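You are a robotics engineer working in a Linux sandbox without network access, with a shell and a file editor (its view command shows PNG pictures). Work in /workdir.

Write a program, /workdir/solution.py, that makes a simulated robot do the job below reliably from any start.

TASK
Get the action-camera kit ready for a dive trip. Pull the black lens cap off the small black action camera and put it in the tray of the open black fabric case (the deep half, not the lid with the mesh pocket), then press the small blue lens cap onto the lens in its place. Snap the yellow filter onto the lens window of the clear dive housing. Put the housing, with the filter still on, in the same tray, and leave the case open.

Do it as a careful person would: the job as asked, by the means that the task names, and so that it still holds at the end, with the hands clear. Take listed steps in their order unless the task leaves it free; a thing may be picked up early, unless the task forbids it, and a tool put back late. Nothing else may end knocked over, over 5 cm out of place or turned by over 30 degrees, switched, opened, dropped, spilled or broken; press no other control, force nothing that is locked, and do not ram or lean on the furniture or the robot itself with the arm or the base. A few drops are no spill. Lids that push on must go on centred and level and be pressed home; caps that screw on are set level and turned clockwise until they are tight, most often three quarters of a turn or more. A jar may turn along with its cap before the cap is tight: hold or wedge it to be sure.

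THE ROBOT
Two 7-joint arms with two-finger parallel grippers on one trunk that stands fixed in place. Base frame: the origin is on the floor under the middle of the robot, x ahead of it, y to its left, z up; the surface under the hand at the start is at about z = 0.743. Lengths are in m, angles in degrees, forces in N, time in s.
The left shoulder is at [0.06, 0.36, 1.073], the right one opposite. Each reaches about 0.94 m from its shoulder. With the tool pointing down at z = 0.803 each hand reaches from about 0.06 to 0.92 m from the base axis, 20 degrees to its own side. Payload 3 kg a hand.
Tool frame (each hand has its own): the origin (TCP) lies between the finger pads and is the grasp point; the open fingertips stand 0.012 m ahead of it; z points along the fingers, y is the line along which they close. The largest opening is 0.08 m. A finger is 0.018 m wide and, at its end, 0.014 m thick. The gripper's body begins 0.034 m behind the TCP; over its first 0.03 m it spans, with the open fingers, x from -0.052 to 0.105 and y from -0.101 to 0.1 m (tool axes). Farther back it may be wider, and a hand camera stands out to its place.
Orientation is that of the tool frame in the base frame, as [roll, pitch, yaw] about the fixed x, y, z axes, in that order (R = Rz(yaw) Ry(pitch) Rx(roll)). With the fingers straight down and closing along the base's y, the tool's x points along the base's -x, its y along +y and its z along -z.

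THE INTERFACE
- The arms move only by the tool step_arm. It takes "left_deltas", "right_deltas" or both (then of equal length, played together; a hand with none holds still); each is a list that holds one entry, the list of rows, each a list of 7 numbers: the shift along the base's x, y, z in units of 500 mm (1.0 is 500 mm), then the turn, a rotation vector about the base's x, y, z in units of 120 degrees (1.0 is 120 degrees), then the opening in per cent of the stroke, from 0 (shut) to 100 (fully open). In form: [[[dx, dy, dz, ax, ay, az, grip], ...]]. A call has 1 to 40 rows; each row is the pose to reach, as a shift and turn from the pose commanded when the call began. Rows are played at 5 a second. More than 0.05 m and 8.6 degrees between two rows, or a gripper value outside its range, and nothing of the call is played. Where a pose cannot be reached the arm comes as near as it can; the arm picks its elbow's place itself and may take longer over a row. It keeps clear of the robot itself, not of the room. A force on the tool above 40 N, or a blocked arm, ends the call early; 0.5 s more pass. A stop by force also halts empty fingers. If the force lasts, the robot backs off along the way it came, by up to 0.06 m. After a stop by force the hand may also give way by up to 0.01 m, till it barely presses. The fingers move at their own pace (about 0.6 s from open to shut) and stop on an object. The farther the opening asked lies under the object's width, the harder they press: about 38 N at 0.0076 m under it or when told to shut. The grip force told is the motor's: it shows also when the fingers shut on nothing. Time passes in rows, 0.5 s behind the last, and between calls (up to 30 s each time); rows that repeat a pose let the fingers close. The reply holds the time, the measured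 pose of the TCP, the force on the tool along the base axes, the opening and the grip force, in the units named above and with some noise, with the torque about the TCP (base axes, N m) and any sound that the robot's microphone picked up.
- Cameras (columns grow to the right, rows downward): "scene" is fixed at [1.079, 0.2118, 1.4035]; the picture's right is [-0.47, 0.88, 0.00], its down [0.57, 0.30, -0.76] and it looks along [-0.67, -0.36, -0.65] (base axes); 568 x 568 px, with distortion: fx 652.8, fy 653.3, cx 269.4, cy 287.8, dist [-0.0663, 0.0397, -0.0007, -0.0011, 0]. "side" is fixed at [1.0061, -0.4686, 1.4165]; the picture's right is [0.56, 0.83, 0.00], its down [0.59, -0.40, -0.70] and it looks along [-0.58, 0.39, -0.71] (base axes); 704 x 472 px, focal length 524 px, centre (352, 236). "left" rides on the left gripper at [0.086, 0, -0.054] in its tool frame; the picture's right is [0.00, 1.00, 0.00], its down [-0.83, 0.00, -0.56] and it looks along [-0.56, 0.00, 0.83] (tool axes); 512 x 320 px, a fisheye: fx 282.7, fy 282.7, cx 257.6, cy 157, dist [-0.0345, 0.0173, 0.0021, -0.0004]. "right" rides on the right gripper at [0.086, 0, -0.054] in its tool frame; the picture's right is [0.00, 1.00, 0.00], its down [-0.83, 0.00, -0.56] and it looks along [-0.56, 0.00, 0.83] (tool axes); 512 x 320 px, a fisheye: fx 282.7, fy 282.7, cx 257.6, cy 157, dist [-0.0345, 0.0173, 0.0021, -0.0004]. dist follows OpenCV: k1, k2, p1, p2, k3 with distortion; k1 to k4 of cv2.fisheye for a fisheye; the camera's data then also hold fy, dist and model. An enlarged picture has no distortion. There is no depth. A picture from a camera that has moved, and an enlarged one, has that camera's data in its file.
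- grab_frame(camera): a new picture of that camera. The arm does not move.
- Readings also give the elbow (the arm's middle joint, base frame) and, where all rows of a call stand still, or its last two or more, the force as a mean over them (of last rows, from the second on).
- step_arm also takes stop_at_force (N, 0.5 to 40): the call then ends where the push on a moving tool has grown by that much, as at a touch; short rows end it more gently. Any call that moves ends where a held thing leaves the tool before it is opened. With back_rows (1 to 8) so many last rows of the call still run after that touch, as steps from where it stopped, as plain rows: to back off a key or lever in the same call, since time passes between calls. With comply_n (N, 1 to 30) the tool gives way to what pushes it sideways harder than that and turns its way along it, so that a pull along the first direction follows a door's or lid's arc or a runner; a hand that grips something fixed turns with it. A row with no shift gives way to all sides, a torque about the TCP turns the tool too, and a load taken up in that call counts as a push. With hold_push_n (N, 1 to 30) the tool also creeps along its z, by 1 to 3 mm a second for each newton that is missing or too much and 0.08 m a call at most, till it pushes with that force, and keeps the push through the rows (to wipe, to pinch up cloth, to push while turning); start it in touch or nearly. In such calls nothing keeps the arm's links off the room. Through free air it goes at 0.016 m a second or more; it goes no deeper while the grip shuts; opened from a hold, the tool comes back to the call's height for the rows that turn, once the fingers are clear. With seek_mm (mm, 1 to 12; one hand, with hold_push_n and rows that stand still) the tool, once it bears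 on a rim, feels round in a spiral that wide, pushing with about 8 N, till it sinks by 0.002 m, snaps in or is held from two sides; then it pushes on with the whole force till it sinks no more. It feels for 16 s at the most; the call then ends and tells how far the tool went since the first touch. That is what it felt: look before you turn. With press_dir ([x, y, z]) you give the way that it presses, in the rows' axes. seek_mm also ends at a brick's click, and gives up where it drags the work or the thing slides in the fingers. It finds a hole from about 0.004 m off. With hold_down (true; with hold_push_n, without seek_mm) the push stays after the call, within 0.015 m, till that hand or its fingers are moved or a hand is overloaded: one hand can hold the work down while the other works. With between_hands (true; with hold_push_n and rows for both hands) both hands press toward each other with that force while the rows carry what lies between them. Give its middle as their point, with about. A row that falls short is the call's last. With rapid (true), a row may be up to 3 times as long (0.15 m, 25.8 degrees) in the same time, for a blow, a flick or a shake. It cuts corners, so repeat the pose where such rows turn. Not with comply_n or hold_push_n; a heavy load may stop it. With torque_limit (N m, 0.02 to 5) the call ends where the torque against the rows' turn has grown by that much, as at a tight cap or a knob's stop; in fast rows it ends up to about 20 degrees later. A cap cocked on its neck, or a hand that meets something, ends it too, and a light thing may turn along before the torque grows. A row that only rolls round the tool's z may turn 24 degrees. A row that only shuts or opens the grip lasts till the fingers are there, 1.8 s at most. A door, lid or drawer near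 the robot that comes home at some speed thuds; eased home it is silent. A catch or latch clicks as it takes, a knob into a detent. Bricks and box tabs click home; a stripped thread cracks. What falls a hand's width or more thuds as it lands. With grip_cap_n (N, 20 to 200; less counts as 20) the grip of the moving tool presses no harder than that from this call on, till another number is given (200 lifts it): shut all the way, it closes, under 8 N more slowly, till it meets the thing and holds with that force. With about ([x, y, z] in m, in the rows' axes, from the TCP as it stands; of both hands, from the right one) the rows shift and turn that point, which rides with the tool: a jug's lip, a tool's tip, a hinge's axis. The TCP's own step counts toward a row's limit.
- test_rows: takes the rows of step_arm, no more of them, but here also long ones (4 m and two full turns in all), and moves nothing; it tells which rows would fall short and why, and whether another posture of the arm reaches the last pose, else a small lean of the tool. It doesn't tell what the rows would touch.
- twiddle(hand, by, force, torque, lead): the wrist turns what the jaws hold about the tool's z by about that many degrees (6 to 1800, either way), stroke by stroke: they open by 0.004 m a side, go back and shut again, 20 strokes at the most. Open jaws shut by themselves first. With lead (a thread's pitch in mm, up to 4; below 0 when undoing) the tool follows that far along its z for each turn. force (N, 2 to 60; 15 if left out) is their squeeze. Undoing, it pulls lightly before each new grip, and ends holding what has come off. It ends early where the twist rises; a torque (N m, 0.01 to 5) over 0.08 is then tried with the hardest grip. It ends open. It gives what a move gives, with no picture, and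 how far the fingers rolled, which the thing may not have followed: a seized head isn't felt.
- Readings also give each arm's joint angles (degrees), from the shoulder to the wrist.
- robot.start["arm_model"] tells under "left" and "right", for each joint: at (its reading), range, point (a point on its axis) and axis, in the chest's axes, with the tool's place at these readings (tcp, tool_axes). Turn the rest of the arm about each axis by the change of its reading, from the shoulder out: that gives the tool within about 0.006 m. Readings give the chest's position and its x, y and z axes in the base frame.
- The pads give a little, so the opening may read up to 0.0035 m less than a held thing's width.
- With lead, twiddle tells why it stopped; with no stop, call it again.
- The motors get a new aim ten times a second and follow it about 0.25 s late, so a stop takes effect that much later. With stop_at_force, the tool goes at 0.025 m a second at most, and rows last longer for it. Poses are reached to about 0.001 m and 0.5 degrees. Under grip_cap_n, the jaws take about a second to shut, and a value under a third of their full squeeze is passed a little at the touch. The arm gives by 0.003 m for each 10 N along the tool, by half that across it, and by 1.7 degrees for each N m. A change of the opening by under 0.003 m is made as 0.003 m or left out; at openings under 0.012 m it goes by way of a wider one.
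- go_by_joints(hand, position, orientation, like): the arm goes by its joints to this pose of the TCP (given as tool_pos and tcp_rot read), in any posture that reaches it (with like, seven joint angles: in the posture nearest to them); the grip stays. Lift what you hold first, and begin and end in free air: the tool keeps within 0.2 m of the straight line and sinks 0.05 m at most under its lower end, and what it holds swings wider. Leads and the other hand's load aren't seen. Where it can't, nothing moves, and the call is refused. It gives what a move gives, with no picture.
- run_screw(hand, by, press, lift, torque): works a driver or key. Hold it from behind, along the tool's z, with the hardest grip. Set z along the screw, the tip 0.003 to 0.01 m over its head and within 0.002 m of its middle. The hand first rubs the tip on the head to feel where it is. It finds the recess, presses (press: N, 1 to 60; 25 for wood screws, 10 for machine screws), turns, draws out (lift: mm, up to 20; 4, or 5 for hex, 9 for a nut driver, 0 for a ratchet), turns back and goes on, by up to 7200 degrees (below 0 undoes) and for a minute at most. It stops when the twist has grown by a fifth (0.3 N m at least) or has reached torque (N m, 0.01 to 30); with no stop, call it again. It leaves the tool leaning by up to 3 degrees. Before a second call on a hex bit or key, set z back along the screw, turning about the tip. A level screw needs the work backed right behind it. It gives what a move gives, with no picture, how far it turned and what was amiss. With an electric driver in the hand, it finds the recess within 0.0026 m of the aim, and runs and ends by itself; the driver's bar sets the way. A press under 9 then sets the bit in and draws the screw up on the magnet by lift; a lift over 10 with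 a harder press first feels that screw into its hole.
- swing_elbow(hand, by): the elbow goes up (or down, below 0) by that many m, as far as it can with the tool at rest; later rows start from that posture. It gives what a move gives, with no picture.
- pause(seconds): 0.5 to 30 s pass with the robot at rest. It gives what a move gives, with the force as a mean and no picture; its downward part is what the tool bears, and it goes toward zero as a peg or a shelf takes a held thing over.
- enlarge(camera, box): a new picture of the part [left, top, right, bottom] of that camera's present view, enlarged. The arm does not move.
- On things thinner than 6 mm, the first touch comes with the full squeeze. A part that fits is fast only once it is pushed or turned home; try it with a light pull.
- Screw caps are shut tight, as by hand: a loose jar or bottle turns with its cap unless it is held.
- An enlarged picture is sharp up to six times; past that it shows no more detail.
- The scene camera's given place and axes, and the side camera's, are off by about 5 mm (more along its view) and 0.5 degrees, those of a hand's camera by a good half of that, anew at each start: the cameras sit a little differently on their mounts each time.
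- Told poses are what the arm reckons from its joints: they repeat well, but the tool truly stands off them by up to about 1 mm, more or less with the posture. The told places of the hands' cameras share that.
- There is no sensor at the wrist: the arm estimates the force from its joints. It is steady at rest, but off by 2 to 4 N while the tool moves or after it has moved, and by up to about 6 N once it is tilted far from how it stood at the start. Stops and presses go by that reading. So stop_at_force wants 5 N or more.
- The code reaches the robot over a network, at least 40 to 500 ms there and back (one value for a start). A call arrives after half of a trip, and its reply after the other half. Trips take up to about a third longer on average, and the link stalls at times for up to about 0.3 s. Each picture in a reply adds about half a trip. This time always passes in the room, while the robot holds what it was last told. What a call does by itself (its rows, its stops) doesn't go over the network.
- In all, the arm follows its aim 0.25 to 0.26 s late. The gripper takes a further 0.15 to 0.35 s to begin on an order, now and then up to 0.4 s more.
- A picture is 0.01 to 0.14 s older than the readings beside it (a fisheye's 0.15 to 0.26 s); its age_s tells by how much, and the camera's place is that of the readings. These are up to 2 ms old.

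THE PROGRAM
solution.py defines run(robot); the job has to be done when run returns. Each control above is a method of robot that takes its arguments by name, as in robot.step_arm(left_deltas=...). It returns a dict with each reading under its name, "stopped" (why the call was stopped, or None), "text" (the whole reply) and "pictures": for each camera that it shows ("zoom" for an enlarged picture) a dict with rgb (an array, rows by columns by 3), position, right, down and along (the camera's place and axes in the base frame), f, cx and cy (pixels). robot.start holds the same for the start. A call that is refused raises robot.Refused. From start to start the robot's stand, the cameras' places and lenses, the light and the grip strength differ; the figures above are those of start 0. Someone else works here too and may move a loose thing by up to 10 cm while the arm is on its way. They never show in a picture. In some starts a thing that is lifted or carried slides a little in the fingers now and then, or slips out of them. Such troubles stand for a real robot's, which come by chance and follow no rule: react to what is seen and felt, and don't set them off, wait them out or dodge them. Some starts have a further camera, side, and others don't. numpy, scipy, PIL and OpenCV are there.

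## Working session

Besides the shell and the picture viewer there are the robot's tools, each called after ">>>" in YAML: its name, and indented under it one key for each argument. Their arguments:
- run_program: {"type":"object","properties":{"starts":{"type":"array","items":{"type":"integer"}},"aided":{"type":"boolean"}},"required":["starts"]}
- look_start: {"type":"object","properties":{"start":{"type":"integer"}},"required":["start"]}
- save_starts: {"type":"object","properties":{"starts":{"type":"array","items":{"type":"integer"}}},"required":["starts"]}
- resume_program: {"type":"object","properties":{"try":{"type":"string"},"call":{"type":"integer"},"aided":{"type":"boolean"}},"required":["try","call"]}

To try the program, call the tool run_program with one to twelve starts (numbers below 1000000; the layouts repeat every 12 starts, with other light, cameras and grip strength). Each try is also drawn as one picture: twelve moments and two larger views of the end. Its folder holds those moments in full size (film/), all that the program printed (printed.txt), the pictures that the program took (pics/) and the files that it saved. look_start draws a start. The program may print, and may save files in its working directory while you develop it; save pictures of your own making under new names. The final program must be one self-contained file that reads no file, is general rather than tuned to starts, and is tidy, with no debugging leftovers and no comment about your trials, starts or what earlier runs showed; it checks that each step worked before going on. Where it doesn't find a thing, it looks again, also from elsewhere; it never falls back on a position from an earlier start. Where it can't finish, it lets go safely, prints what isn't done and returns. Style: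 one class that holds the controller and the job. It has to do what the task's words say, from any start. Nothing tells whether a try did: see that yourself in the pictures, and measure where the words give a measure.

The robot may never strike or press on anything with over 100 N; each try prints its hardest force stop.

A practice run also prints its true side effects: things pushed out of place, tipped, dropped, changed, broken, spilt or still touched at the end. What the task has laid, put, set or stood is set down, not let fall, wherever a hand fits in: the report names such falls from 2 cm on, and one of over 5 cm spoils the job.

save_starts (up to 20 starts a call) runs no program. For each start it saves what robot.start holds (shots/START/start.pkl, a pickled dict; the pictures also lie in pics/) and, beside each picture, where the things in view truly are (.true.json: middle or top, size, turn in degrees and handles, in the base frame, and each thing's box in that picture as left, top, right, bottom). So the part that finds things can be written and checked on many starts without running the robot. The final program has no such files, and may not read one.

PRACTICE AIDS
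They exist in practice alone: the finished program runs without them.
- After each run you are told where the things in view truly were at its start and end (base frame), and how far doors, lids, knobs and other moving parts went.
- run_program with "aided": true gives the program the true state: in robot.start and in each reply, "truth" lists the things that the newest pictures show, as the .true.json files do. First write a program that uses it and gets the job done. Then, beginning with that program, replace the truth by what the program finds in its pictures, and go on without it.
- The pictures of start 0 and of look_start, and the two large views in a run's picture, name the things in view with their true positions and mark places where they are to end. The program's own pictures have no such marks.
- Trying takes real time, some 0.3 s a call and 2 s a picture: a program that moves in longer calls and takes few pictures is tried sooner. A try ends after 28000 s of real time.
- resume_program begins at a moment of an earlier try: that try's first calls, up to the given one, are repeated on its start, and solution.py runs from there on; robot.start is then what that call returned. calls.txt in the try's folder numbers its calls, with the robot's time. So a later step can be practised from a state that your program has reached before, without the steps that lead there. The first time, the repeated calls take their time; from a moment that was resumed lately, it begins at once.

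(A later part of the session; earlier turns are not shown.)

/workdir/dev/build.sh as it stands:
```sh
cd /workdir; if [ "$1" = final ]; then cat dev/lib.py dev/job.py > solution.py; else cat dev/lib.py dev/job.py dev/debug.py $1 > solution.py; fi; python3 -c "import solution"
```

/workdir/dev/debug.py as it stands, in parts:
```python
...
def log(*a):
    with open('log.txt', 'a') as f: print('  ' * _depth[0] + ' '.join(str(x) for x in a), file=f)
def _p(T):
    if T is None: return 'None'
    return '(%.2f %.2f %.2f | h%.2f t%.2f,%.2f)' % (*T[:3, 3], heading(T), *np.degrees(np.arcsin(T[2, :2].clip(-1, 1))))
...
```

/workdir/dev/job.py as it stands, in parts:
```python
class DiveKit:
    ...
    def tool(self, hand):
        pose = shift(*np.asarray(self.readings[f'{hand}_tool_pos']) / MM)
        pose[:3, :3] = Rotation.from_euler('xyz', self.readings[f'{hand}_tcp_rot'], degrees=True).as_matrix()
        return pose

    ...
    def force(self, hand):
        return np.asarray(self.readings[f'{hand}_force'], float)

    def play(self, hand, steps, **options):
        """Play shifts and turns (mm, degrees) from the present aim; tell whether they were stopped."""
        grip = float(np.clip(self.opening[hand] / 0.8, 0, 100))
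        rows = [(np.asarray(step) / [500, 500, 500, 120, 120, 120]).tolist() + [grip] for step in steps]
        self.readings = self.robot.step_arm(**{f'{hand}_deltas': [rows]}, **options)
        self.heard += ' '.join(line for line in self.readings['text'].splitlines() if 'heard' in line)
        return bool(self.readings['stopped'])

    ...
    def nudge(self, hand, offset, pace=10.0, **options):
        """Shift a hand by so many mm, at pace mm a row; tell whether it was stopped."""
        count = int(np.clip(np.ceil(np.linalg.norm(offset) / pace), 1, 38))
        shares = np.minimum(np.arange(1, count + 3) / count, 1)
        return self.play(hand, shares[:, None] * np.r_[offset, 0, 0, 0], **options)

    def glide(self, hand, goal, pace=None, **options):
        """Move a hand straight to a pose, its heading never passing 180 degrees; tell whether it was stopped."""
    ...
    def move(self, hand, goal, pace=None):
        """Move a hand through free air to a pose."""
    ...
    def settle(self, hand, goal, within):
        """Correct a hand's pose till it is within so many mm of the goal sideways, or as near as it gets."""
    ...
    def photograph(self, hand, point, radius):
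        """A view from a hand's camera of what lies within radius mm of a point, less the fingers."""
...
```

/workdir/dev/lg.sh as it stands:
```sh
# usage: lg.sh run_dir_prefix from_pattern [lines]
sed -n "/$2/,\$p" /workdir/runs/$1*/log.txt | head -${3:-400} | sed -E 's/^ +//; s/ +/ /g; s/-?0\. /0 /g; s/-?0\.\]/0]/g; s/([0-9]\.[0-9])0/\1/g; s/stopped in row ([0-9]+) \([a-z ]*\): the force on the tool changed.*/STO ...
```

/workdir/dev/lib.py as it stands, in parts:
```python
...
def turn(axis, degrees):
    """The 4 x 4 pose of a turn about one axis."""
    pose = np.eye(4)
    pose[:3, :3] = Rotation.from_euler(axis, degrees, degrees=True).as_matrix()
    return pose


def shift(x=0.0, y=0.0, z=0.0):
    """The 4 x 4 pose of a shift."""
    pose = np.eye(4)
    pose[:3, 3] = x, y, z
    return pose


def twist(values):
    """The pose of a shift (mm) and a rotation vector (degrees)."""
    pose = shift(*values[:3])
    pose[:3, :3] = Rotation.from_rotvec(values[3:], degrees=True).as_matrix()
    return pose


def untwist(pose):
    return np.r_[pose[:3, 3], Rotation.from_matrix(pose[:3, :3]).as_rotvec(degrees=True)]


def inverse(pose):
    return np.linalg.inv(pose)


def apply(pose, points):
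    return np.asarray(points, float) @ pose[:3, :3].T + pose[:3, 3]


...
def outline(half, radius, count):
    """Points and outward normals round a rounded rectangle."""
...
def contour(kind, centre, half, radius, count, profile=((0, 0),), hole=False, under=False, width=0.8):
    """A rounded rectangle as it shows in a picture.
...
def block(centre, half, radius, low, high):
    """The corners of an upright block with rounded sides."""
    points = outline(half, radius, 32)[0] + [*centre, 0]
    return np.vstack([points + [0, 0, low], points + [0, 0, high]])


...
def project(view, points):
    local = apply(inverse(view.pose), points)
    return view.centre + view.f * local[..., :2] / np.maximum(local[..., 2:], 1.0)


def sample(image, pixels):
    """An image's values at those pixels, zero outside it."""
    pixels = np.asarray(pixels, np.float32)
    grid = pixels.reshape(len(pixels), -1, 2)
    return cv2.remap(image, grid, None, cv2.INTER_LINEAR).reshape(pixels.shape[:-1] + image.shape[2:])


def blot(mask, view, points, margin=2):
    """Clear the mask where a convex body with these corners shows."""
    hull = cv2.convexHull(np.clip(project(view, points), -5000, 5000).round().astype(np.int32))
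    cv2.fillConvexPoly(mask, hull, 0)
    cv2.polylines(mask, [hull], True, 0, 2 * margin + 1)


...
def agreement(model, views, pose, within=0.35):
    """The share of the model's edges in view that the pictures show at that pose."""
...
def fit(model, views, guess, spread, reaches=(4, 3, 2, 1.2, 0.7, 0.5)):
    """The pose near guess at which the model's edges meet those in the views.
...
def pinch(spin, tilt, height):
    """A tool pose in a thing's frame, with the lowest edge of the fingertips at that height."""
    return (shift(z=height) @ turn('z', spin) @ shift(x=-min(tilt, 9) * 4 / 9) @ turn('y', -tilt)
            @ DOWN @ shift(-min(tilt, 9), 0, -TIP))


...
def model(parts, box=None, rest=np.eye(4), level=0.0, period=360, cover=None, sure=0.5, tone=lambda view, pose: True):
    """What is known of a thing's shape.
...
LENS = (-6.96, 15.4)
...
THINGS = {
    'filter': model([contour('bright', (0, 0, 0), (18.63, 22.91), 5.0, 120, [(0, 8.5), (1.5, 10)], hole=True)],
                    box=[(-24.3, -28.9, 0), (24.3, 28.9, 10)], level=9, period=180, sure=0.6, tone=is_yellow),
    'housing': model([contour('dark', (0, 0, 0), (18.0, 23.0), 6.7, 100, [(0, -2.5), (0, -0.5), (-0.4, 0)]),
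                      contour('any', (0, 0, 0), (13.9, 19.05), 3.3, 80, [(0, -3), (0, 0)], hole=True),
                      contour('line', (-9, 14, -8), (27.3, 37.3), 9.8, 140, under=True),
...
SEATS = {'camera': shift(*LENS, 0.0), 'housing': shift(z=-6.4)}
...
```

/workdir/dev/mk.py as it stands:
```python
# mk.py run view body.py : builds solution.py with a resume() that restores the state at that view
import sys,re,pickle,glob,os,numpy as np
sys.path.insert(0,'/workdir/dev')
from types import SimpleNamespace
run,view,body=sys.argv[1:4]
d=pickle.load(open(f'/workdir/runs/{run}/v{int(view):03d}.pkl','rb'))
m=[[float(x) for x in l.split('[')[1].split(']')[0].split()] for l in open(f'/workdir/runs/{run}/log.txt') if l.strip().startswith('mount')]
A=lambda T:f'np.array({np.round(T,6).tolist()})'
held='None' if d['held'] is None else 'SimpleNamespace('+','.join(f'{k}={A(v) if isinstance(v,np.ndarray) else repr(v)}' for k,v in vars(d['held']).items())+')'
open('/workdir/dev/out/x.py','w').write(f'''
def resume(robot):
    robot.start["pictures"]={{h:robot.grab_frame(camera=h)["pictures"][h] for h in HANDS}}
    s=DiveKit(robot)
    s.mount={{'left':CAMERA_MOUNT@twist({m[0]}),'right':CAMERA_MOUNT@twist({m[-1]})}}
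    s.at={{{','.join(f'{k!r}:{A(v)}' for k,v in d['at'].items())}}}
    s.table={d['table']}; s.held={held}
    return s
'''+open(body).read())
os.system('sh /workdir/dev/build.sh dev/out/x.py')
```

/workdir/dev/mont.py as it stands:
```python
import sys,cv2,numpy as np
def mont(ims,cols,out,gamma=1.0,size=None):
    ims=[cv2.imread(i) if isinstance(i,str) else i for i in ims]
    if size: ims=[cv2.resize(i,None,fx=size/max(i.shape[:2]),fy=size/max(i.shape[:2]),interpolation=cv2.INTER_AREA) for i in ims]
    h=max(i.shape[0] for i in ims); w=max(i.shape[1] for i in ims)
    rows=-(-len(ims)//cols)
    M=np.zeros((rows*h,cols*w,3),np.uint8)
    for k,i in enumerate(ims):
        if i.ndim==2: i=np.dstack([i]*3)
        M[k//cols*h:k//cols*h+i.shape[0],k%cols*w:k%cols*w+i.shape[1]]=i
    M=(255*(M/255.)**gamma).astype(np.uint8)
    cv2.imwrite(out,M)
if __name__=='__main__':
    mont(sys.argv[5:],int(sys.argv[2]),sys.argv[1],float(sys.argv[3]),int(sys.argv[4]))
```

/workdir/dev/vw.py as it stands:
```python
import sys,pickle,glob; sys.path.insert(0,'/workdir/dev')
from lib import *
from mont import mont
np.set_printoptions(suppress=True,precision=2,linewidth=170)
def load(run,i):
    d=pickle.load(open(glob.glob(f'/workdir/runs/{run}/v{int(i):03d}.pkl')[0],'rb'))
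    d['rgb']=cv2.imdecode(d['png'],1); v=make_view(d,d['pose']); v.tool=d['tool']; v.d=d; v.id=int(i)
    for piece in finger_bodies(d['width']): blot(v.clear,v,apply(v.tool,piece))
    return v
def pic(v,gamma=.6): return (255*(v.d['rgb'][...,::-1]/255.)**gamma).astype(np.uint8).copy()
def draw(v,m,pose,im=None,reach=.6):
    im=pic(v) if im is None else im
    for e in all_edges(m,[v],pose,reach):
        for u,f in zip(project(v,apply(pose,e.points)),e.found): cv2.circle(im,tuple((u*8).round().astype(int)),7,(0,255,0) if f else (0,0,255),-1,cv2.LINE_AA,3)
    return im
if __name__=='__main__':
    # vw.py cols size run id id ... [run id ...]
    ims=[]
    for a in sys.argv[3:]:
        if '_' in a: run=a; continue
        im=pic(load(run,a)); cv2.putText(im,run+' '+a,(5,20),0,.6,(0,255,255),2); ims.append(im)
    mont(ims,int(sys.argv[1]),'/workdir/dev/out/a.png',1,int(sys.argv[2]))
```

>>> resume_program:
  try: "015_start2"
  call: 122
  aided: true

```text
start 2: the program ran to its end; ended at 457 s after 172 calls; force stops 0; side effects: spare cap is still touched; picture: runs/017_start2/film.png
truly, at the start (base frame, m): action camera middle [0.661, -0.129, 0.749], turned -88.0 degrees; clear dive housing middle [0.612, 0.067, 0.755], turned -85.0 degrees; black storage case tray top [0.781, -0.034, 0.737], turned -75.0 degrees; camera power button middle [0.671, -0.149, 0.76], slid to -0.0 (shut 0.0, open 0.001); yellow dive filter middle [0.598, 0.207, 0.737], turned -85.0 degrees; camera battery door middle [0.661, -0.163, 0.746], turned to 0.2 degrees (shut 0.0, open 90.0); black lens cap middle [0.651, -0.113, 0.763], turned -88.0 degrees; mount thumb screw middle [0.696, -0.15, 0.749], turned to 0.0 degrees (shut 0.0, open 180.0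); blue storage case zip middle [0.741, 0.356, 0.758], slid to 0.104 (shut 0.104, open 0.0); camera record button middle [0.637, -0.146, 0.745], slid to -0.0 (shut 0.0, open 0.001); thumb screw middle [0.768, -0.286, 0.739], turned -55.0 degrees; tilting camera mount middle [0.693, -0.127, 0.748], turned -88.0 degrees; mount buckle middle [0.708, -0.128, 0.75], turned to 0.0 degrees (shut 0.0, open 50.0); fitted adhesive base middle [0.714, -0.127, 0.75], turned -91.0 degrees; blue storage case lid middle [0.805, 0.409, 0.791], turned to -0.0 degrees (shut 0.0, open 180.0); housing latch middle [0.616, 0.11, 0.745], turned to -0.0 degrees (shut 0.0, open 80.0)
truly, at the end (base frame, m): action camera middle [0.663, -0.132, 0.749], turned -86.0 degrees; clear dive housing middle [0.612, 0.067, 0.755], turned -85.0 degrees; black storage case tray top [0.781, -0.034, 0.737], turned -75.0 degrees; blue lens cap middle [0.652, -0.117, 0.772], turned -87.0 degrees; camera power button middle [0.673, -0.152, 0.76], slid to -0.0 (shut 0.0, open 0.001); camera record button middle [0.64, -0.15, 0.745], slid to -0.0 (shut 0.0, open 0.001); tilting camera mount middle [0.695, -0.13, 0.748], turned -86.0 degrees; battery door slide lock middle [0.674, -0.165, 0.758], slid to -0.0 (shut 0.0, open 0.005); camera battery door middle [0.664, -0.166, 0.746], turned to 0.2 degrees (shut 0.0, open 90.0); mount buckle middle [0.71, -0.13, 0.75], turned to 0.4 degrees (shut 0.0, open 50.0); mount thumb screw middle [0.699, -0.153, 0.749], turned to 0.0 degrees (shut 0.0, open 180.0); fitted adhesive base middle [0.716, -0.128, 0.75], turned -89.0 degrees; black lens cap middle [0.757, -0.068, 0.741], turned 105.0 degrees; black storage case zip middle [0.706, 0.0, 0.759], slid to 0.0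 (shut 0.104, open 0.0); steel pin middle [0.793, -0.07, 0.739], turned -65.0 degrees; black storage case middle [0.782, -0.033, 0.75], turned -75.0 degrees
truly, parts that move: camera power button slides from 0 (shut) to 1 (open) mm: -0 at the start, -0 to -0 on the way, -0 at the end; camera battery door turns from 0 (shut) to 90 (open) degrees: 0.2 at the start, 0.2 to 0.2 on the way, 0.2 at the end; mount thumb screw turns from 0 (shut) to 180 (open) degrees: 0 at the start, 0 to 0 on the way, 0 at the end; blue storage case zip slides from 104 (shut) to 0 (open) mm: 104 at the start, 104 to 104 on the way, 104 at the end; camera record button slides from 0 (shut) to 1 (open) mm: -0 at the start, -0 to -0 on the way, -0 at the end; mount buckle turns from 0 (shut) to 50 (open) degrees: 0 at the start, 0 to 0.4 on the way, 0.4 at the end; blue storage case lid turns from 0 (shut) to 180 (open) degrees: -0 at the start, -0 to -0 on the way, -0 at the end; housing latch turns from 0 (shut) to 80 (open) degrees: -0 at the start, -0 to -0 on the way, -0 at the end
```

```bash
cd /workdir && grep -h TAP runs/017*/log.txt; grep -h heard runs/017*/log.txt
```

```text
TAP inhand [-0.31 -0.01 -1.11  0.08 -0.68  0.1 ] cam (658.61 -127.55 760.32 | h1.40 t3.97,-0.47)
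TAP (-1.5 0.4 z4.9 F9) (-0.2 -0.1 z4.8 F9) (0.1 0.8 z4.8 F9) (1.7 0.2 z4.7 F8) (2.6 0.2 z4.5 F9)
TAP inhand [-0.48 -0.   -0.96  0.08 -0.49  0.08] cam (658.85 -128.49 760.38 | h1.67 t3.99,-0.49)
TAP (-1.9 -0.1 z4.9 F6) (-1.1 -0.6 z4.8 F7) (0.3 -0.7 z4.9 F10) (1.4 -1.1 z4.8 F9) (2.2 -1.2 z4.6 F10)
TAP inhand [-0.46 -0.01 -0.98  0.08 -0.53  0.09] cam (658.80 -129.12 760.24 | h2.06 t3.99,-0.51)
TAP (-1.4 1.2 z5.0 F9) (-0.5 1.5 z4.8 F9) (1.3 1.3 z4.7 F8) (1.3 1.1 z4.8 F9) (2.6 1.4 z4.7 F8)
TAP inhand [-0.42  0.   -1.01  0.11 -0.61  0.1 ] cam (659.26 -129.97 760.40 | h2.50 t4.01,-0.53)
TAP (-1.4 -1.4 z4.7 F5) (-0.1 -1.7 z4.4 F7) (0.1 -1.6 z4.8 F9) (1.1 -1.7 z4.7 F6) (2.6 -1.7 z4.7 F9)
TAP inhand [-0.39  0.   -1.02  0.1  -0.64  0.1 ] cam (660.22 -130.79 760.35 | h2.66 t4.01,-0.54)
TAP (-1.7 2.8 z4.6 F5) (-0.3 2.7 z4.7 F9) (0.1 2.3 z4.8 F7) (2.0 2.4 z4.6 F7) (2.3 1.8 z4.4 F3)
TAP inhand [-0.43 -0.01 -0.99  0.1  -0.59  0.11] cam (660.46 -131.41 760.21 | h3.24 t4.00,-0.57)
```

```bash
cd /workdir && grep -o " w[0-9.]*/" runs/017*/log.txt | uniq -c | head; cat > dev/x3.py <<'E'
def run(robot):
    s=resume(robot); s.opening={'left':37,'right':30}
    s.held.pose=inverse(pinch(0,0,0))@twist([-0.01,0,-1.34,0.09,-0.87,0.09])
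    def measure():
        seat=s.at['camera']@SEATS['camera']
        s.nudge('right',(0,0,10))
        s.move('right',seat@shift(14,0,34)@inverse(s.held.pose))
        v=s.photograph('right',apply(seat,(0,0,10)),50)
        s.held.pose=inverse(v.tool)@fit(THINGS['blue cap'],[v],v.tool@s.held.pose,(3,1,2,1,5,1))
        blot(v.clear,v,apply(v.tool@s.held.pose,block((0,0),(16.5,18),8,0,7)),4)
        s.at['camera']=fit(THINGS['camera'],[v],s.at['camera'],(3,3,.7,.2,.2,3))
        seat=s.at['camera']@SEATS['camera']@shift(.55,-.15)
        log('TAP inhand',untwist(pinch(0,0,0)@s.held.pose),'cam',_p(s.at['camera']))
        return seat
    s.nudge('right',(0,0,4))
    corner=np.array([-11.7,13.2,0]); u=corner/np.linalg.norm(corner)
    for err in ((0,0,0),(1,1,0),(-1,1,0),(1,-1,1.5),(-1,-1,-1.5)):
        seat=measure()@shift(*err[:2])@turn('z',err[2])
        def at(out,height,tilt):
            return seat@shift(*(corner+out*u))@shift(z=height)@twist(np.r_[0,0,0,tilt*np.cross([0,0,1],u)])@shift(*-corner)@inverse(s.held.pose)
        rel=lambda: '(%.1f %.1f z%.1f t%.1f,%.1f F%.0f)'%(*untwist(inverse(seat)@s.tool('right')@s.held.pose)[:5],s.force('right')[2])
        s.move('right',at(2.2,12,9)); s.settle('right',at(2.2,7,9),.5)
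        s.glide('right',at(2.2,3.2,9),1.5); out=[rel()]
        T=s.tool('right')
        path=[at(2.2-k,3.2,9) for k in (1,2,3)]+[at(-.8-3*k,3.2-1*k,9*(1-k)) for k in np.linspace(0,1,9)[1:]]+[at(-3.8,1,0)]*2
        s.play('right',[np.r_[p[:3,3]-T[:3,3],untwist(p@inverse(T))[3:]] for p in path]); out+=[rel()]
        s.photograph('right',apply(seat,(0,0,10)),50)
        log('TAP',err,*out)
        s.at['camera']=shift(*(s.tool('right')@s.held.pose-seat)[:2,3])@s.at['camera']
        s.nudge('right',(0,0,9),2)
    measure()
E
python3 dev/mk.py 015_start2 23 dev/x3.py
```

```text
    158  w34.9/
```

>>> resume_program:
  try: "015_start2"
  call: 122
  aided: true

```text
start 2: the program ran to its end; ended at 289 s after 58 calls; force stops 0; side effects: spare cap is still touched; picture: runs/018_start2/film.png
truly, at the start (base frame, m): action camera middle [0.661, -0.129, 0.749], turned -88.0 degrees; clear dive housing middle [0.612, 0.067, 0.755], turned -85.0 degrees; black storage case tray top [0.781, -0.034, 0.737], turned -75.0 degrees; camera power button middle [0.671, -0.149, 0.76], slid to -0.0 (shut 0.0, open 0.001); yellow dive filter middle [0.598, 0.207, 0.737], turned -85.0 degrees; camera battery door middle [0.661, -0.163, 0.746], turned to 0.2 degrees (shut 0.0, open 90.0); black lens cap middle [0.651, -0.113, 0.763], turned -88.0 degrees; mount thumb screw middle [0.696, -0.15, 0.749], turned to 0.0 degrees (shut 0.0, open 180.0); blue storage case zip middle [0.741, 0.356, 0.758], slid to 0.104 (shut 0.104, open 0.0); camera record button middle [0.637, -0.146, 0.745], slid to -0.0 (shut 0.0, open 0.001); thumb screw middle [0.768, -0.286, 0.739], turned -55.0 degrees; tilting camera mount middle [0.693, -0.127, 0.748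], turned -88.0 degrees; mount buckle middle [0.708, -0.128, 0.75], turned to 0.0 degrees (shut 0.0, open 50.0); fitted adhesive base middle [0.714, -0.127, 0.75], turned -91.0 degrees; blue storage case lid middle [0.805, 0.409, 0.791], turned to -0.0 degrees (shut 0.0, open 180.0); housing latch middle [0.616, 0.11, 0.745], turned to -0.0 degrees (shut 0.0, open 80.0)
truly, at the end (base frame, m): action camera middle [0.675, -0.141, 0.749], turned -88.0 degrees; clear dive housing middle [0.612, 0.067, 0.755], turned -85.0 degrees; black storage case tray top [0.781, -0.034, 0.737], turned -75.0 degrees; blue lens cap middle [0.676, -0.124, 0.798], turned -88.0 degrees; camera power button middle [0.685, -0.162, 0.76], slid to -0.0 (shut 0.0, open 0.001); tilting camera mount middle [0.707, -0.14, 0.748], turned -88.0 degrees; battery door slide lock middle [0.685, -0.174, 0.758], slid to -0.0 (shut 0.0, open 0.005); mount buckle middle [0.722, -0.141, 0.75], turned to 0.1 degrees (shut 0.0, open 50.0); camera record button middle [0.651, -0.159, 0.745], slid to -0.0 (shut 0.0, open 0.001); mount thumb screw middle [0.711, -0.163, 0.749], turned to 0.0 degrees (shut 0.0, open 180.0); fitted adhesive base middle [0.729, -0.139, 0.75], turned -91.0 degrees; camera battery door middle [0.675, -0.175, 0.746], turned to 0.2 degrees (shut 0.0, open 90.0); black lens cap middle [0.757, -0.068, 0.741], turned 105.0 degrees; black storage case zip middle [0.706, 0.0, 0.759], slid to 0.0 (shut 0.104, open 0.0); steel pin middle [0.793, -0.07, 0.739], turned -65.0 degrees; black storage case middle [0.782, -0.033, 0.75], turned -75.0 degrees
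truly, parts that move: camera power button slides from 0 (shut) to 1 (open) mm: -0 at the start, -0 to -0 on the way, -0 at the end; camera battery door turns from 0 (shut) to 90 (open) degrees: 0.2 at the start, 0.2 to 0.2 on the way, 0.2 at the end; mount thumb screw turns from 0 (shut) to 180 (open) degrees: 0 at the start, 0 to 0 on the way, 0 at the end; blue storage case zip slides from 104 (shut) to 0 (open) mm: 104 at the start, 104 to 104 on the way, 104 at the end; camera record button slides from 0 (shut) to 1 (open) mm: -0 at the start, -0 to -0 on the way, -0 at the end; mount buckle turns from 0 (shut) to 50 (open) degrees: 0 at the start, 0 to 0.1 on the way, 0.1 at the end; blue storage case lid turns from 0 (shut) to 180 (open) degrees: -0 at the start, -0 to -0 on the way, -0 at the end; housing latch turns from 0 (shut) to 80 (open) degrees: -0 at the start, -0 to -0 on the way, -0 at the end
```

```bash
cd /workdir && grep -h -E "TAP|heard|fit cam" runs/018*/log.txt
```

```text
fit camera [0] (658.62 -127.55 760.31 | h1.40 t3.97,-0.47) d [ 0.36  0.08  0.13  0.01 -0.03 -0.09] agree [0.89]
TAP inhand [-0.49  0.02 -1.01  0.1  -0.34  0.13] cam (658.62 -127.55 760.31 | h1.40 t3.97,-0.47)
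TAP (0, 0, 0) (-1.4 2.1 z6.5 t-6.6,-5.9 F-2) (2.0 -3.3 z1.5 t0.0,-0.1 F1)
fit camera [2] (660.47 -130.55 760.22 | h1.49 t3.98,-0.46) d [-0.14  0.23 -0.07  0.01 -0.01  0.09] agree [0.86]
TAP inhand [-0.57 -0.01 -0.94  0.15 -0.27  0.13] cam (660.47 -130.55 760.22 | h1.49 t3.98,-0.46)
TAP (1, 1, 0) (-1.8 1.5 z6.0 t-7.0,-6.0 F1) (2.7 -2.8 z1.5 t0.2,0.2 F-0)
fit camera [4] (664.29 -132.12 760.47 | h0.97 t4.02,-0.42) d [ 1.2   1.15  0.17  0.01 -0.04 -0.52] agree [0.87]
TAP inhand [-0.66  0.01 -0.89  0.17 -0.11  0.14] cam (664.29 -132.12 760.47 | h0.97 t4.02,-0.42)
TAP (-1, 1, 0) (-1.4 2.2 z6.1 t-6.8,-5.9 F-1) (3.0 -3.0 z1.8 t0.4,0.0 F0)
fit camera [6] (666.45 -133.89 760.36 | h0.90 t4.04,-0.40) d [-0.72  1.17 -0.05  0.01 -0.02 -0.07] agree [0.87]
TAP inhand [-0.76  0.01 -0.81  0.17 -0.02  0.14] cam (666.45 -133.89 760.36 | h0.90 t4.04,-0.40)
TAP (1, -1, 1.5) (-1.5 1.6 z6.4 t-7.0,-5.8 F-0) (2.5 -2.7 z1.2 t0.3,0.0 F1)
fit camera [8] (670.16 -136.86 760.39 | h1.97 t4.04,-0.47) d [ 1.19 -0.45 -0.05  0.01 -0.01  1.07] agree [0.84]
TAP inhand [-0.69  0.01 -0.87  0.15 -0.15  0.16] cam (670.16 -136.86 760.39 | h1.97 t4.04,-0.47)
TAP (-1, -1, -1.5) (-1.2 2.0 z6.2 t-7.2,-6.1 F2) (2.7 -2.4 z4.4 t0.4,-0.5 F8)
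fit camera [10] (672.53 -140.01 760.41 | h1.33 t4.06,-0.41) d [-0.07 -0.81  0.02  0.01 -0.02 -0.64] agree [0.88]
TAP inhand [-0.72  0.02 -0.83  0.14 -0.08  0.15] cam (672.53 -140.01 760.41 | h1.33 t4.06,-0.41)
```

```bash
cd /workdir
cat dev/ba.py; grep -h "fit case" runs/01[45]*/log.txt | cut -c1-170
```

```text
import sys; sys.path.insert(0,'dev')
from vis_core import *; import glob,pickle; from mont import mont
from scipy.optimize import least_squares
np.set_printoptions(suppress=True,precision=2,linewidth=150)
S=SimpleNamespace
V,HE=pickle.load(open('dev/fing.pkl','rb'))
NOM=shift(85.5,0,-55); NOM[:3,:3]=np.array([[0,1,0],[-.8264,0,-.5631],[-.5631,0,.8264]]).T
TOLD={'left':shift(-1.05,.35,-.75)@NOM,'right':shift(1,.72,.67)@NOM}
def camera(p):
    return S(cover=block(p[12:14],p[14:16],p[16],0,p[17]),parts=[
      contour('line',(0,0,p[3]),p[0:2],p[2],120,under=True,width=1.4),
      contour('dark',(p[4],p[5],0),p[6:8],.6,64,under=True),
      contour('line',p[8:11],(p[11],p[11]),p[11],20,under=True,width=.6),
      contour('dark',(p[12],p[13],0),p[14:16],p[16],80,rounded(p[19],p[17],p[18]))])
def blue(p): return S(cover=None,parts=[contour('blue',(0,0,0),p[0:2],p[2],100,rounded(0,p[3],p[4]))])
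def filt(p): return S(cover=None,parts=[contour('bright',(0,0,0),p[0:2],p[2],120,[(0,8.5),(p[3],10)],hole=True),
     contour('dark',(p[8],p[9],0),p[4:6],p[6],80,[(0,p[7]),(0,p[10]),(-1,10)])])
def housing(p):
    return S(cover=block((0,0),p[0:2],p[2],p[3],0),parts=[
      contour('dark',(0,0,0),p[0:2],p[2],100,[(0,p[3]),(0,-.5),(-.4,0)]),
      contour('any',(0,0,0),p[4:6],p[6],80,[(0,p[7]),(0,0)],hole=True),
      contour('line',p[8:11],p[11:13],p[13],140,under=True),
      contour('line',p[14:17],p[17:19],p[19],100,under=True)])
OBJ={'black':(camera,[21.3,31.2,7.5,-.3,-9.45,-17.5,7.65,11.5,10.9,-21.3,.8,2.4,-6.9,15,16.5,18,8,7,1.5,0],'action camera',turn('y',-4)@shift(-3,-.5,10.5)),
 'blue':(blue,[16.5,18,8,7,1.5],'blue lens cap',shift(0,0,-3.5)),
 'yellow':(filt,[18.2,22.3,4,1.5,24.5,28.7,10,0,0,0,7],'yellow dive filter',shift(-.5,-.5,-5)),
 'clear':(housing,[18.2,22.9,6.8,-3.4,13.9,18.9,3.6,-3.6,-9.1,13.9,-9,27.3,37.3,9.8,-8.9,14.1,-35.1,27,37,9.1],'clear dive housing',shift(17,-14.3,17.3)),
 'tray':(lambda p:S(cover=None,parts=[contour('dark',(0,0,0),p[0:2],p[2],160,[(0,p[7]),(0,0)],hole=True),contour('line',(0,0,p[6]),p[3:5],p[5],160,width=2.0)]),[52,71.5,17,58.5,78,24,-1,-1],'black storage case tray',shift(0,0,29))}
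def draw(view,model,pose,reach=.6):
    im=(255*(np.clip(view.rgb[...,::-1],0,255)/255)**.65).astype(np.uint8).copy()
    for e in all_edges(model,[view],pose,reach):
        for u,f in zip(project(view,apply(pose,e.points)),e.found): cv2.circle(im,tuple((u*8).round().astype(int)),6,(0,255,0) if f else (0,0,255),-1,cv2.LINE_AA,3)
    return im
if __name__=='__main__':
    items=[]
    for k,s in enumerate((0,1,3)):
        for tag,(fn,p0,name,off) in OBJ.items():
            vs=[]
            for f in sorted(glob.glob(f'runs/007_start{s}/d*zoom_right_{tag}.pkl')+(glob.glob(f'runs/002_start0/d*zoom_right_{tag}.pkl') if s==0 else [])):
                d=pickle.load(open(f,'rb')); pic=d['pictures']['zoom']; tool=camera_pose(pic)@inverse(TOLD['right'])
                if any(np.linalg.norm(tool[:3,3]-v.tool[:3,3])<3 for v in vs): continue
                v=make_view(pic,None); v.tool=tool; v.he=NOM@twist(HE[2*k+1][:6]); v.pose=tool@v.he; v.f*=1+HE[2*k+1][6]/100; v.d=np.zeros(3)
                t=d['alltruth'][name]; t.setdefault('centre',t.get('top')); u=project(v,np.array(t['centre'])*1e3)
                if u.min()>100 and u.max()<412: vs.append(v)
            pose=shift(*np.array(t['centre'])*1e3)@turn('z',t['yaw']+90)@off
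            it=S(tag=tag,views=vs,true=pose,s=s); it.pose=fit(fn(np.array(p0,float)),vs,pose,[3,3,.3,.1,.1,3],(2,1.5,1)); items.append(it)
    P={t:np.array(o[1],float) for t,o in OBJ.items()}; G=np.zeros(6); G[0]=-.3
    def place(v,G,d): v.pose=shift(*d)@v.tool@twist(G)@v.he
    def obs(it,model,reach):
        out=[]
        for v in it.views:
            place(v,G,v.d); b=v.clear.copy()
            if model.cover is not None: blot(b,v,apply(it.pose,model.cover))
            for j,part in enumerate(model.parts):
                cl=b if part.under else v.clear
                e=find_edges(v,part,it.pose,reach,cl)
                if e is None: continue
                pts=silhouette(part,apply(inverse(it.pose),v.pose[:3,3])); idx=np.flatnonzero(sample(cl,project(v,apply(it.pose,pts)))>0)
                out.append((v,j,idx[e.found],e.pixels[e.found],e.across[e.found],e.scale))
        return out
    def res(it,x):
        n=len(P[it.tag]); model=OBJ[it.tag][0](P[it.tag]+x[6:6+n]); pose=it.pose@twist(x[6+n:12+n])
        for i,v in enumerate(it.views): place(v,G+x[:6],v.d+x[12+n+3*i:15+n+3*i])
        return np.concatenate([((px-project(v,apply(pose,silhouette(model.parts[j],apply(inverse(pose),v.pose[:3,3]))[idx])))*ac).sum(1)/sc for v,j,idx,px,ac,sc in it.obs])
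    for reach in (1.5,1.5,1,1,.7,.7,.5,.5):
        off={}; n=6
        for t in P: off[t]=n; n+=len(P[t])
        for it in items: it.idx=np.r_[0:6,off[it.tag]:off[it.tag]+len(P[it.tag]),n:n+6+3*len(it.views)]; it.o=n; n+=6+3*len(it.views)
        H=np.zeros((n,n)); g=np.zeros(n)
        def prior(i,val,sig): H[i,i]+=1/np.asarray(sig)**2; g[i]-=val/np.asarray(sig)**2
        prior(np.arange(6),G,[2,2,2,.5,.5,.5])
        for t in P: prior(off[t]+np.arange(len(P[t])),P[t]-OBJ[t][1],1.5)
        for it in items:
            it.obs=obs(it,OBJ[it.tag][0](P[it.tag]),reach); m=len(it.idx); r=res(it,np.zeros(m)); it.r=r
            J=np.stack([(res(it,.01*e)-r)/.01 for e in np.eye(m)],1); w=1/(1+(r/(.3*reach))**2)/.3**2
            H[np.ix_(it.idx,it.idx)]+=J.T@(w[:,None]*J); g[it.idx]-=J.T@(w*r)
            prior(it.o+np.arange(6),untwist(inverse(it.true)@it.pose),[5,5,5,.5,.5,3])
            for i,v in enumerate(it.views): prior(it.o+6+3*i+np.arange(3),v.d,.3)
        x=np.linalg.solve(H,g); G+=x[:6]
        for t in P: P[t]+=x[off[t]:off[t]+len(P[t])]
        for it in items:
            it.pose=it.pose@twist(x[it.o:it.o+6])
            for i,v in enumerate(it.views): v.d=v.d+x[it.o+6+3*i:it.o+9+3*i]; place(v,G,v.d)
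    print('G',G)
    for t in P: print(t,P[t])
    for it in items: print(it.s,it.tag,len(it.views),untwist(inverse(it.true)@it.pose),'z %.1f med %.3f d %.2f'%(it.pose[2,3],np.median(abs(it.r)),np.std([v.d for v in it.views])),'agree %.2f'%agreement(OBJ[it.tag][0](P[it.tag]),it.views,it.pose))
    mont([draw(it.views[j],OBJ[it.tag][0](P[it.tag]),it.pose) for j in (0,-1) for it in items[3:5]],2,'dev/out/a.png',1,600)
    fit case [11, 12] (744.43 -142.34 779.89 | h8.47 t-0.56,0.22) d [ 0.13  0.08 -0.24  0.13  0.2   0.07] agree [0.68, 0.48]
    fit case [41, 42] (743.57 -142.20 782.71 | h8.62 t0.33,0.34) d [ 0.05  0.1  -0.42  0.3  -0.16  0.13] agree [0.67, 0.41]
    fit case [44, 45] (744.57 -142.85 782.70 | h8.47 t0.03,0.91) d [ 0.21 -0.05 -0.67  0.58 -0.1   0.05] agree [0.63, 0.23]
    fit case [11, 12] (749.66 -116.70 772.91 | h8.06 t0.90,1.26) d [ 0.75 -0.19 -1.77  1.23 -0.71  0.12] agree [0.68, 0.63]
    fit case [38, 39] (749.03 -116.85 773.80 | h8.02 t0.61,0.44) d [ 0.08 -0.   -0.72  0.36 -0.4   0.18] agree [0.69, 0.48]
    fit case [41, 42] (749.46 -117.45 770.69 | h7.82 t0.19,1.20) d [ 0.31 -0.14 -0.35  1.07 -0.07  0.05] agree [0.59, 0.29]
    fit case [11, 12] (778.90 -34.81 772.40 | h15.23 t0.39,0.71) d [ 0.16  0.05 -0.94  0.69 -0.12  0.19] agree [0.66, 0.38]
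    fit case [38, 39] (779.06 -34.77 771.70 | h15.18 t0.44,0.88) d [ 0.34 -0.01 -1.    0.78 -0.19  0.13] agree [0.67, 0.38]
    fit case [41, 42] (778.84 -34.38 772.02 | h15.07 t0.18,0.21) d [ 0.13  0.14 -0.11  0.03 -0.08 -0.08] agree [0.62, 0.49]
    fit case [11, 12] (762.51 -9.94 779.64 | h15.83 t0.47,1.09) d [ 0.3  -0.25 -1.2   1.07 -0.22  0.29] agree [0.67, 0.51]
    fit case [38, 39] (763.61 -10.43 777.78 | h15.87 t0.18,0.82) d [-0.2   0.   -0.42  0.69 -0.59  0.43] agree [0.54, 0.36]
    fit case [41, 42] (763.01 -9.75 780.49 | h15.52 t0.35,0.26) d [-0.12 -0.12 -0.13  0.17 -0.24  0.15] agree [0.65, 0.5]
    fit case [11, 12] (795.90 0.24 788.24 | h15.18 t0.92,1.00) d [ 0.25 -0.02 -1.12  0.81 -0.6   0.41] agree [0.62, 0.33]
```

```bash
cd /workdir/dev && cat > t8.py <<'E'
from vw import *
ims=[]
for run,ids in (('015_start4',(11,12)),):
    vs=[load(run,i) for i in ids]; p=load(run,ids[1]+1).d['at']['case']
    for v in vs: ims.append(draw(v,THINGS['case'],p,pic(v,.5)))
    print(ims[0].shape)
mont(ims,2,'out/a.png',1,800)
E
python3 t8.py
```

```text
(512, 512, 3)
```

View /workdir/dev/out/a.png

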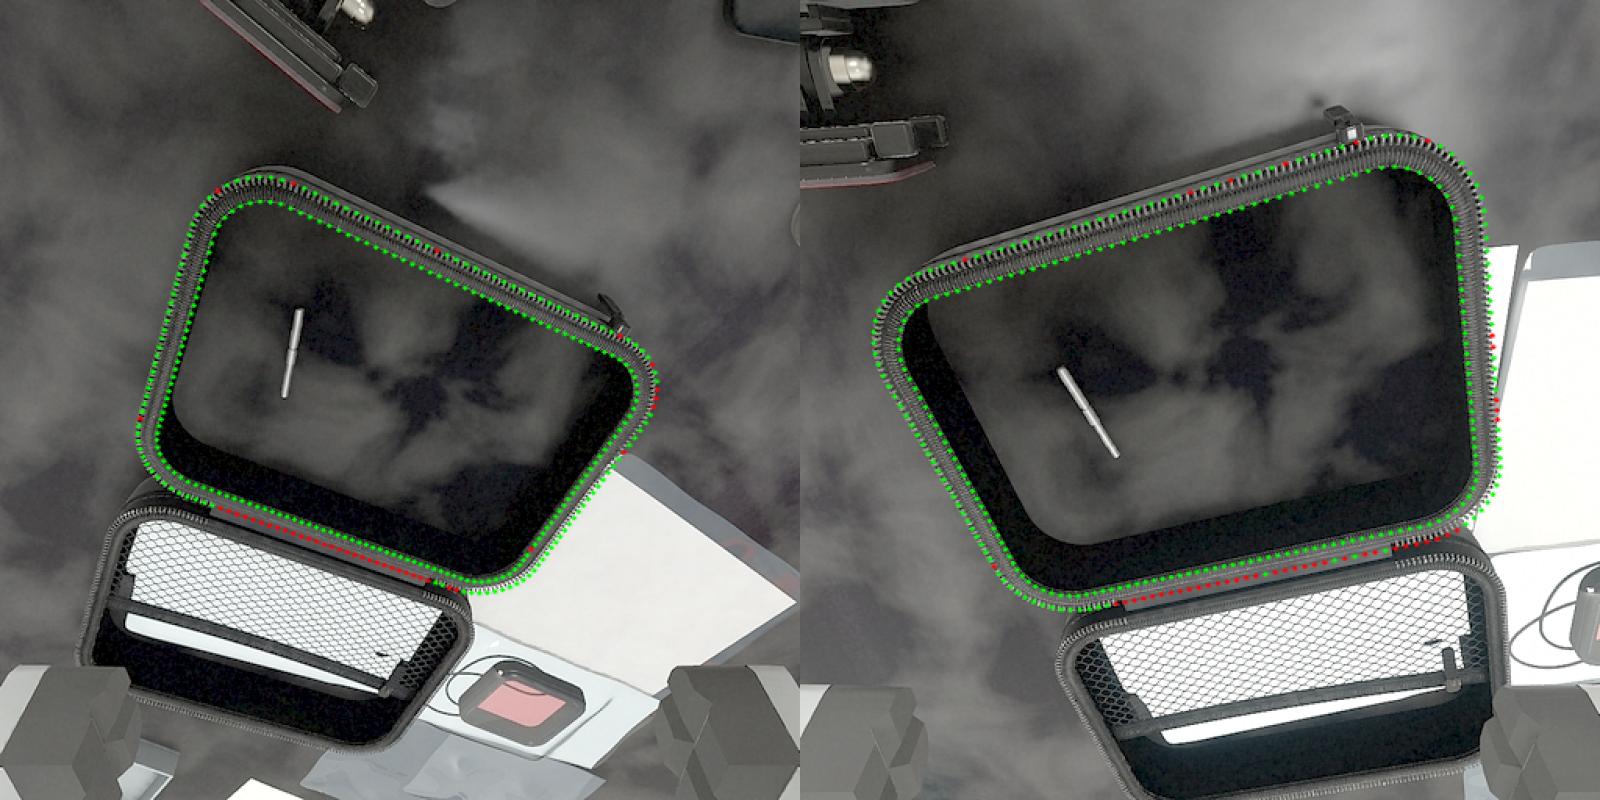

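```bash
cd /workdir/dev && cat > t9.py <<'E'
from vw import *
from scipy.optimize import minimize
sets={'014_start0':((746,-141,748,8.3),[11,12,41,42,44,45]),'015_start1':((751,-116,739,8),[11,12,38,39,41,42]),'015_start2':((781,-34,737,15),[11,12,38,39,41,42]),'015_start4':((763,-10,745,15.7),[11,12]),'015_start5':((796,1,755,15),[11,12])}
V={r:[load(r,i) for i in ids] for r,(t,ids) in sets.items()}
T={r:shift(*t[:3])@shift(z=31)@turn('z',t[3]) for r,(t,ids) in sets.items()}
def inner(p): return model([contour('dark',(0,0,0),p[:2],p[2],160,[(0,-abs(p[3])),(p[4],0)],hole=True)])
P=dict(T)
def score(p,show=False):
    m=inner(p); s=0
    for r in V:
        q=fit(m,V[r],P[r],(3,3,3,.1,.1,3),(2,1,.7) if show else (1,))
        a=[agreement(m,[v],q,.4) for v in V[r]] if show else [agreement(m,V[r],q,.3)]; s+=np.mean(a)
        if show: P[r]=q; print(r,untwist(inverse(T[r])@q),np.round(a,2))
    return -s/len(V)
p=np.array([52,71.5,17,1,.5]); score(p,True)
for step in (1,.5,.25):
  for rep in range(2):
    for i in range(5):
        c=[p+k*step*np.eye(5)[i]*(2 if i==2 else 1) for k in (-1,0,1)]; p=min(c,key=score)
  print(p,score(p,step==.25))
# radial brightness profile
for z in (0,):
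  prof=[]
  for d in np.arange(-2,12,.5):
    pts=outline(p[:2]+d,p[2]+d,400)[0]; pts=pts[(pts[:,0]<30)&(pts[:,1]<40)]
    prof.append(np.mean([np.mean(sample(v.grey,project(v,apply(P[r],pts))))/np.median(v.grey) for r in V for v in V[r][:2]]))
  print(np.round(prof,2))
pickle.dump((p,P),open('out/tray.pkl','wb'))
best=[]
for d in np.arange(3,9,.5):
  for z in (-3,-2,-1,0,1):
    for w in (1,2):
      m=model([contour('line',(0,0,z),p[:2]+d,p[2]+d,120,width=w)])
      best.append((np.mean([agreement(m,V[r][:2],P[r],.5) for r in V]),d,z,w))
print(sorted(best)[-6:])
E
time python3 t9.py
```

```text
014_start0 [-1.69 -0.72  1.29  0.02  0.02  0.27] [0.7  0.54 0.71 0.57 0.24 0.56]
015_start1 [-1.4   0.03  1.76 -0.    0.02 -0.08] [0.74 0.39 0.74 0.51 0.12 0.54]
015_start2 [-1.23  0.41  1.3   0.01  0.01  0.11] [0.64 0.73 0.72 0.64 0.5  0.54]
015_start4 [ 0.1   0.32  1.84  0.01  0.04 -0.07] [0.76 0.86]
015_start5 [-0.36  0.16  2.34  0.01 -0.01 -0.2 ] [0.42 0.54]
[52.  72.5 19.   1.   0.5] -0.6227083333333334
[52.  72.  17.   0.5  0.5] -0.6579166666666666
014_start0 [-1.51 -0.68  0.25  0.04 -0.01  0.29] [0.87 0.53 0.88 0.51 0.19 0.56]
015_start1 [-1.29 -0.03  0.93  0.04  0.02 -0.07] [0.91 0.64 0.81 0.61 0.13 0.68]
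015_start2 [-1.07  0.42  0.39  0.02 -0.05  0.13] [0.61 0.72 0.71 0.59 0.54 0.57]
015_start4 [ 0.3   0.27  0.7   0.01  0.05 -0.11] [0.87 0.97]
015_start5 [-0.53 -0.52  2.56  0.01 -0.01 -0.25] [0.61 0.56]
[52.   72.   17.5   0.5   0.25] -0.6695833333333334
[0.29 0.28 0.28 0.34 0.56 0.87 0.84 0.93 1.01 1.01 0.92 0.75 0.7  0.81 1.   1.12 1.26 1.36 1.37 1.15 0.96 0.83 0.99 1.11 1.07 0.9  0.75 0.73]
[(np.float64(0.3991666666666666), np.float64(7.0), 1, 1), (np.float64(0.4041666666666667), np.float64(6.5), 1, 2), (np.float64(0.41), np.float64(6.5), 0, 1), (np.float64(0.41583333333333333), np.float64(6.5), 1, 1), (np.float64(0.4241666666666667), np.float64(6.5), -1, 1), (np.float64(0.4325), np.float64(7.0), 0, 1)]
real	0m10.124s
user	0m10.191s
sys	0m0.099s
```

```bash
cd /workdir/dev && cat > t10.py <<'E'
from vw import *
def ortho(v,pose,z,half=(80,95),s=4,g=.5):
    x,y=np.mgrid[-half[0]:half[0]:1/s,-half[1]:half[1]:1/s]
    im=sample(pic(v,g),project(v,apply(pose,np.dstack([x,y,0*x+z]))))
    for a in range(-100,101,10):
      for b in range(-100,101,10): cv2.circle(im,((b+half[1])*s,(a+half[0])*s),2 if a%50==0 and b%50==0 else 1,(0,255,255),-1)
    return im
if __name__=='__main__':
    v=load('014_start0',45); p=v.d['at']['case']; h=load('014_start0',28); hp=load('014_start0',29).d['at']['housing']
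    a=np.hstack([ortho(v,p,-15),ortho(h,hp@shift(-15,15),-24)])
    b=np.hstack([cv2.resize(pic(load('014_start0',i)),(a.shape[1]//3,)*2) for i in (30,41,44)])
    cv2.imwrite('out/a.png',np.vstack([a[:,:b.shape[1]],b]))
E
python3 t10.py
```

```text
(no output)
```

View /workdir/dev/out/a.png

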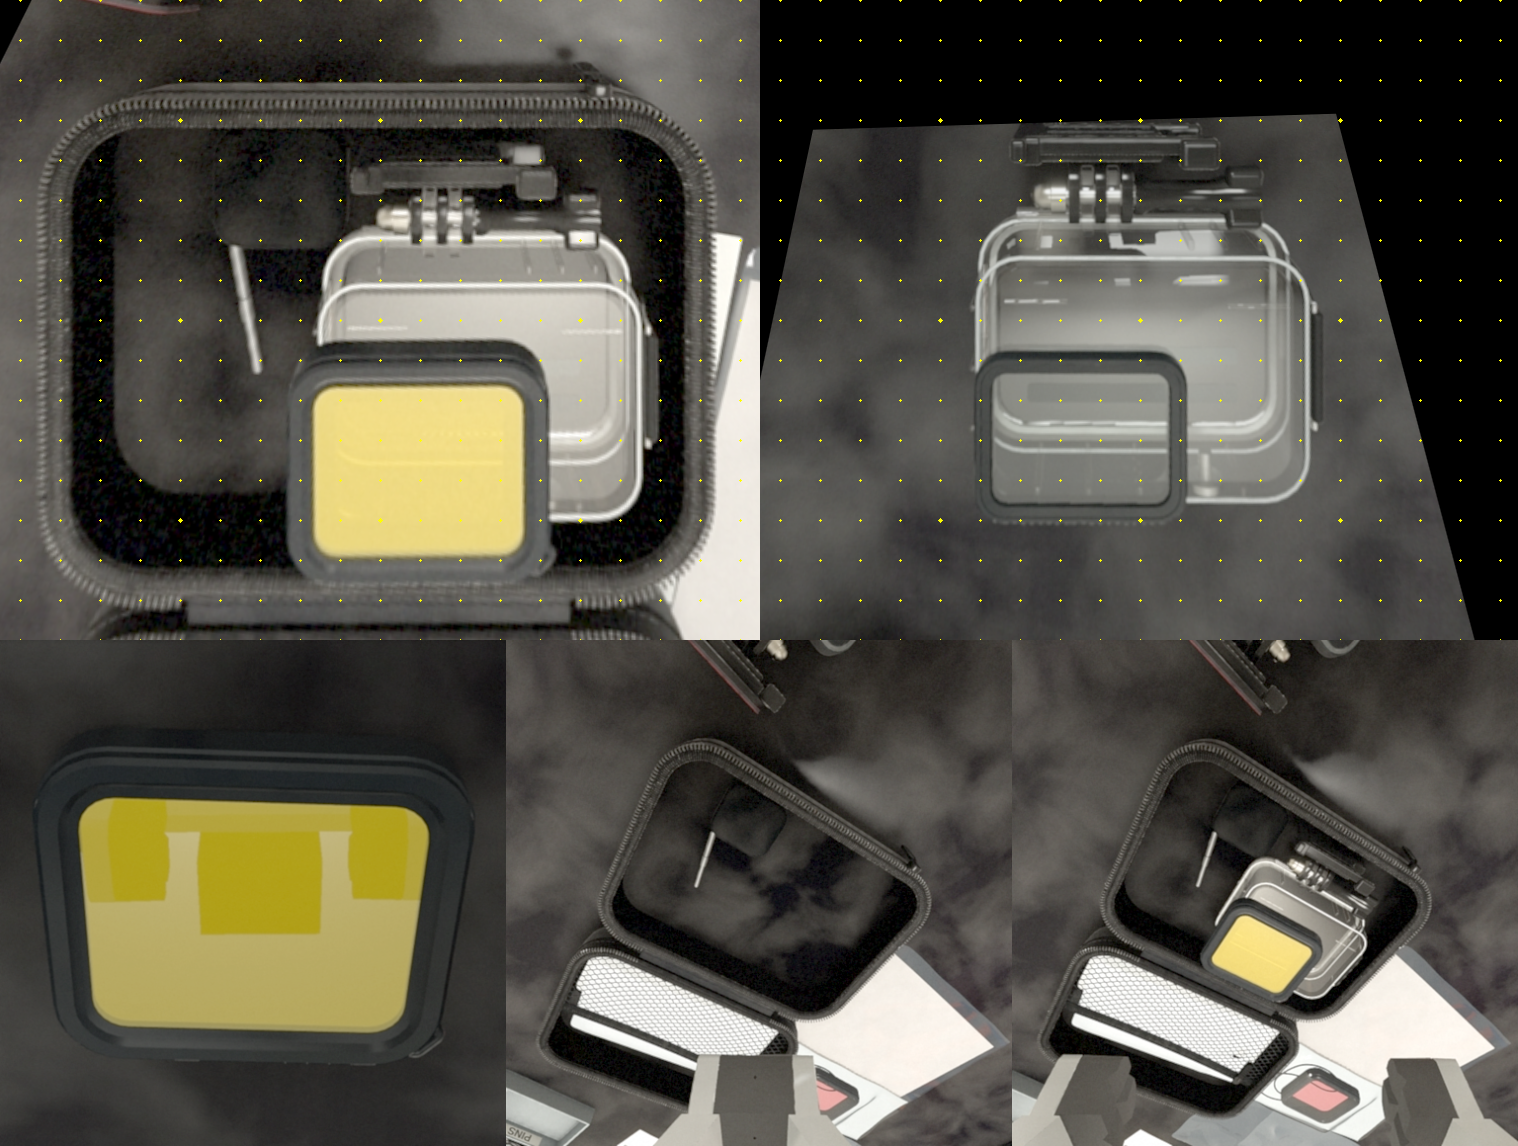

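```bash
cd /workdir/dev && python3 - <<'E'
from vw import *
p=load('014_start0',34).d['at']['filter']
for i in (29,30,32,33,34):
    v=load('014_start0',i); q=fit(THINGS['filter'],[v],p,(3,3,3,.3,.3,3)); print(i,untwist(inverse(p)@q),agreement(THINGS['filter'],[v],q),v.tool[:3,3])
E
sh lg.sh 014 "#153 t" 4 130
```

```text
29 [-0.17 -0.19  1.42 -0.03  0.04 -0.01] 1.0 [595.59 118.96 833.87]
30 [ 0.3  -0.03  0.49 -0.03 -0.03  0.  ] 1.0 [609.81 120.26 809.52]
32 [ 0.17 -0.27  0.72 -0.01 -0.02  0.07] 1.0 [594.41 119.75 834.8 ]
33 [ 0.5   0.22  0.48 -0.04 -0.05  0.05] 1.0 [608.25 125.39 809.33]
34 [ 0.27  0.25  0.27 -0.04  0.05 -0.04] 1.0 [593.79 119.82 756.43]
#153 t252 l [14.7 1.2 -0.3 0.1 0 40.1] -> (610.1 120.5 833.0 | h-0.1 t0.1,0.0) F [-1.2 -3.1 0.7] w36.8/37 g 0.1 
#154 t253 l [ -0.2 -0.7 -23.3 0 -0.1 0.1] -> (609.7 119.8 809.5 | h0.3 t-0.2,0.2) F [-1.2 -1.4 1.1] w36.8/37 g 0.1 
#155 view 30 left
fit filter [29 30] (593.82 119.6 744.72 | h178.14 t-0.28,0.34) d [-0.16 0.16 -0.39 0.3 0.18 0.01] agree [1.0 0.38]
```

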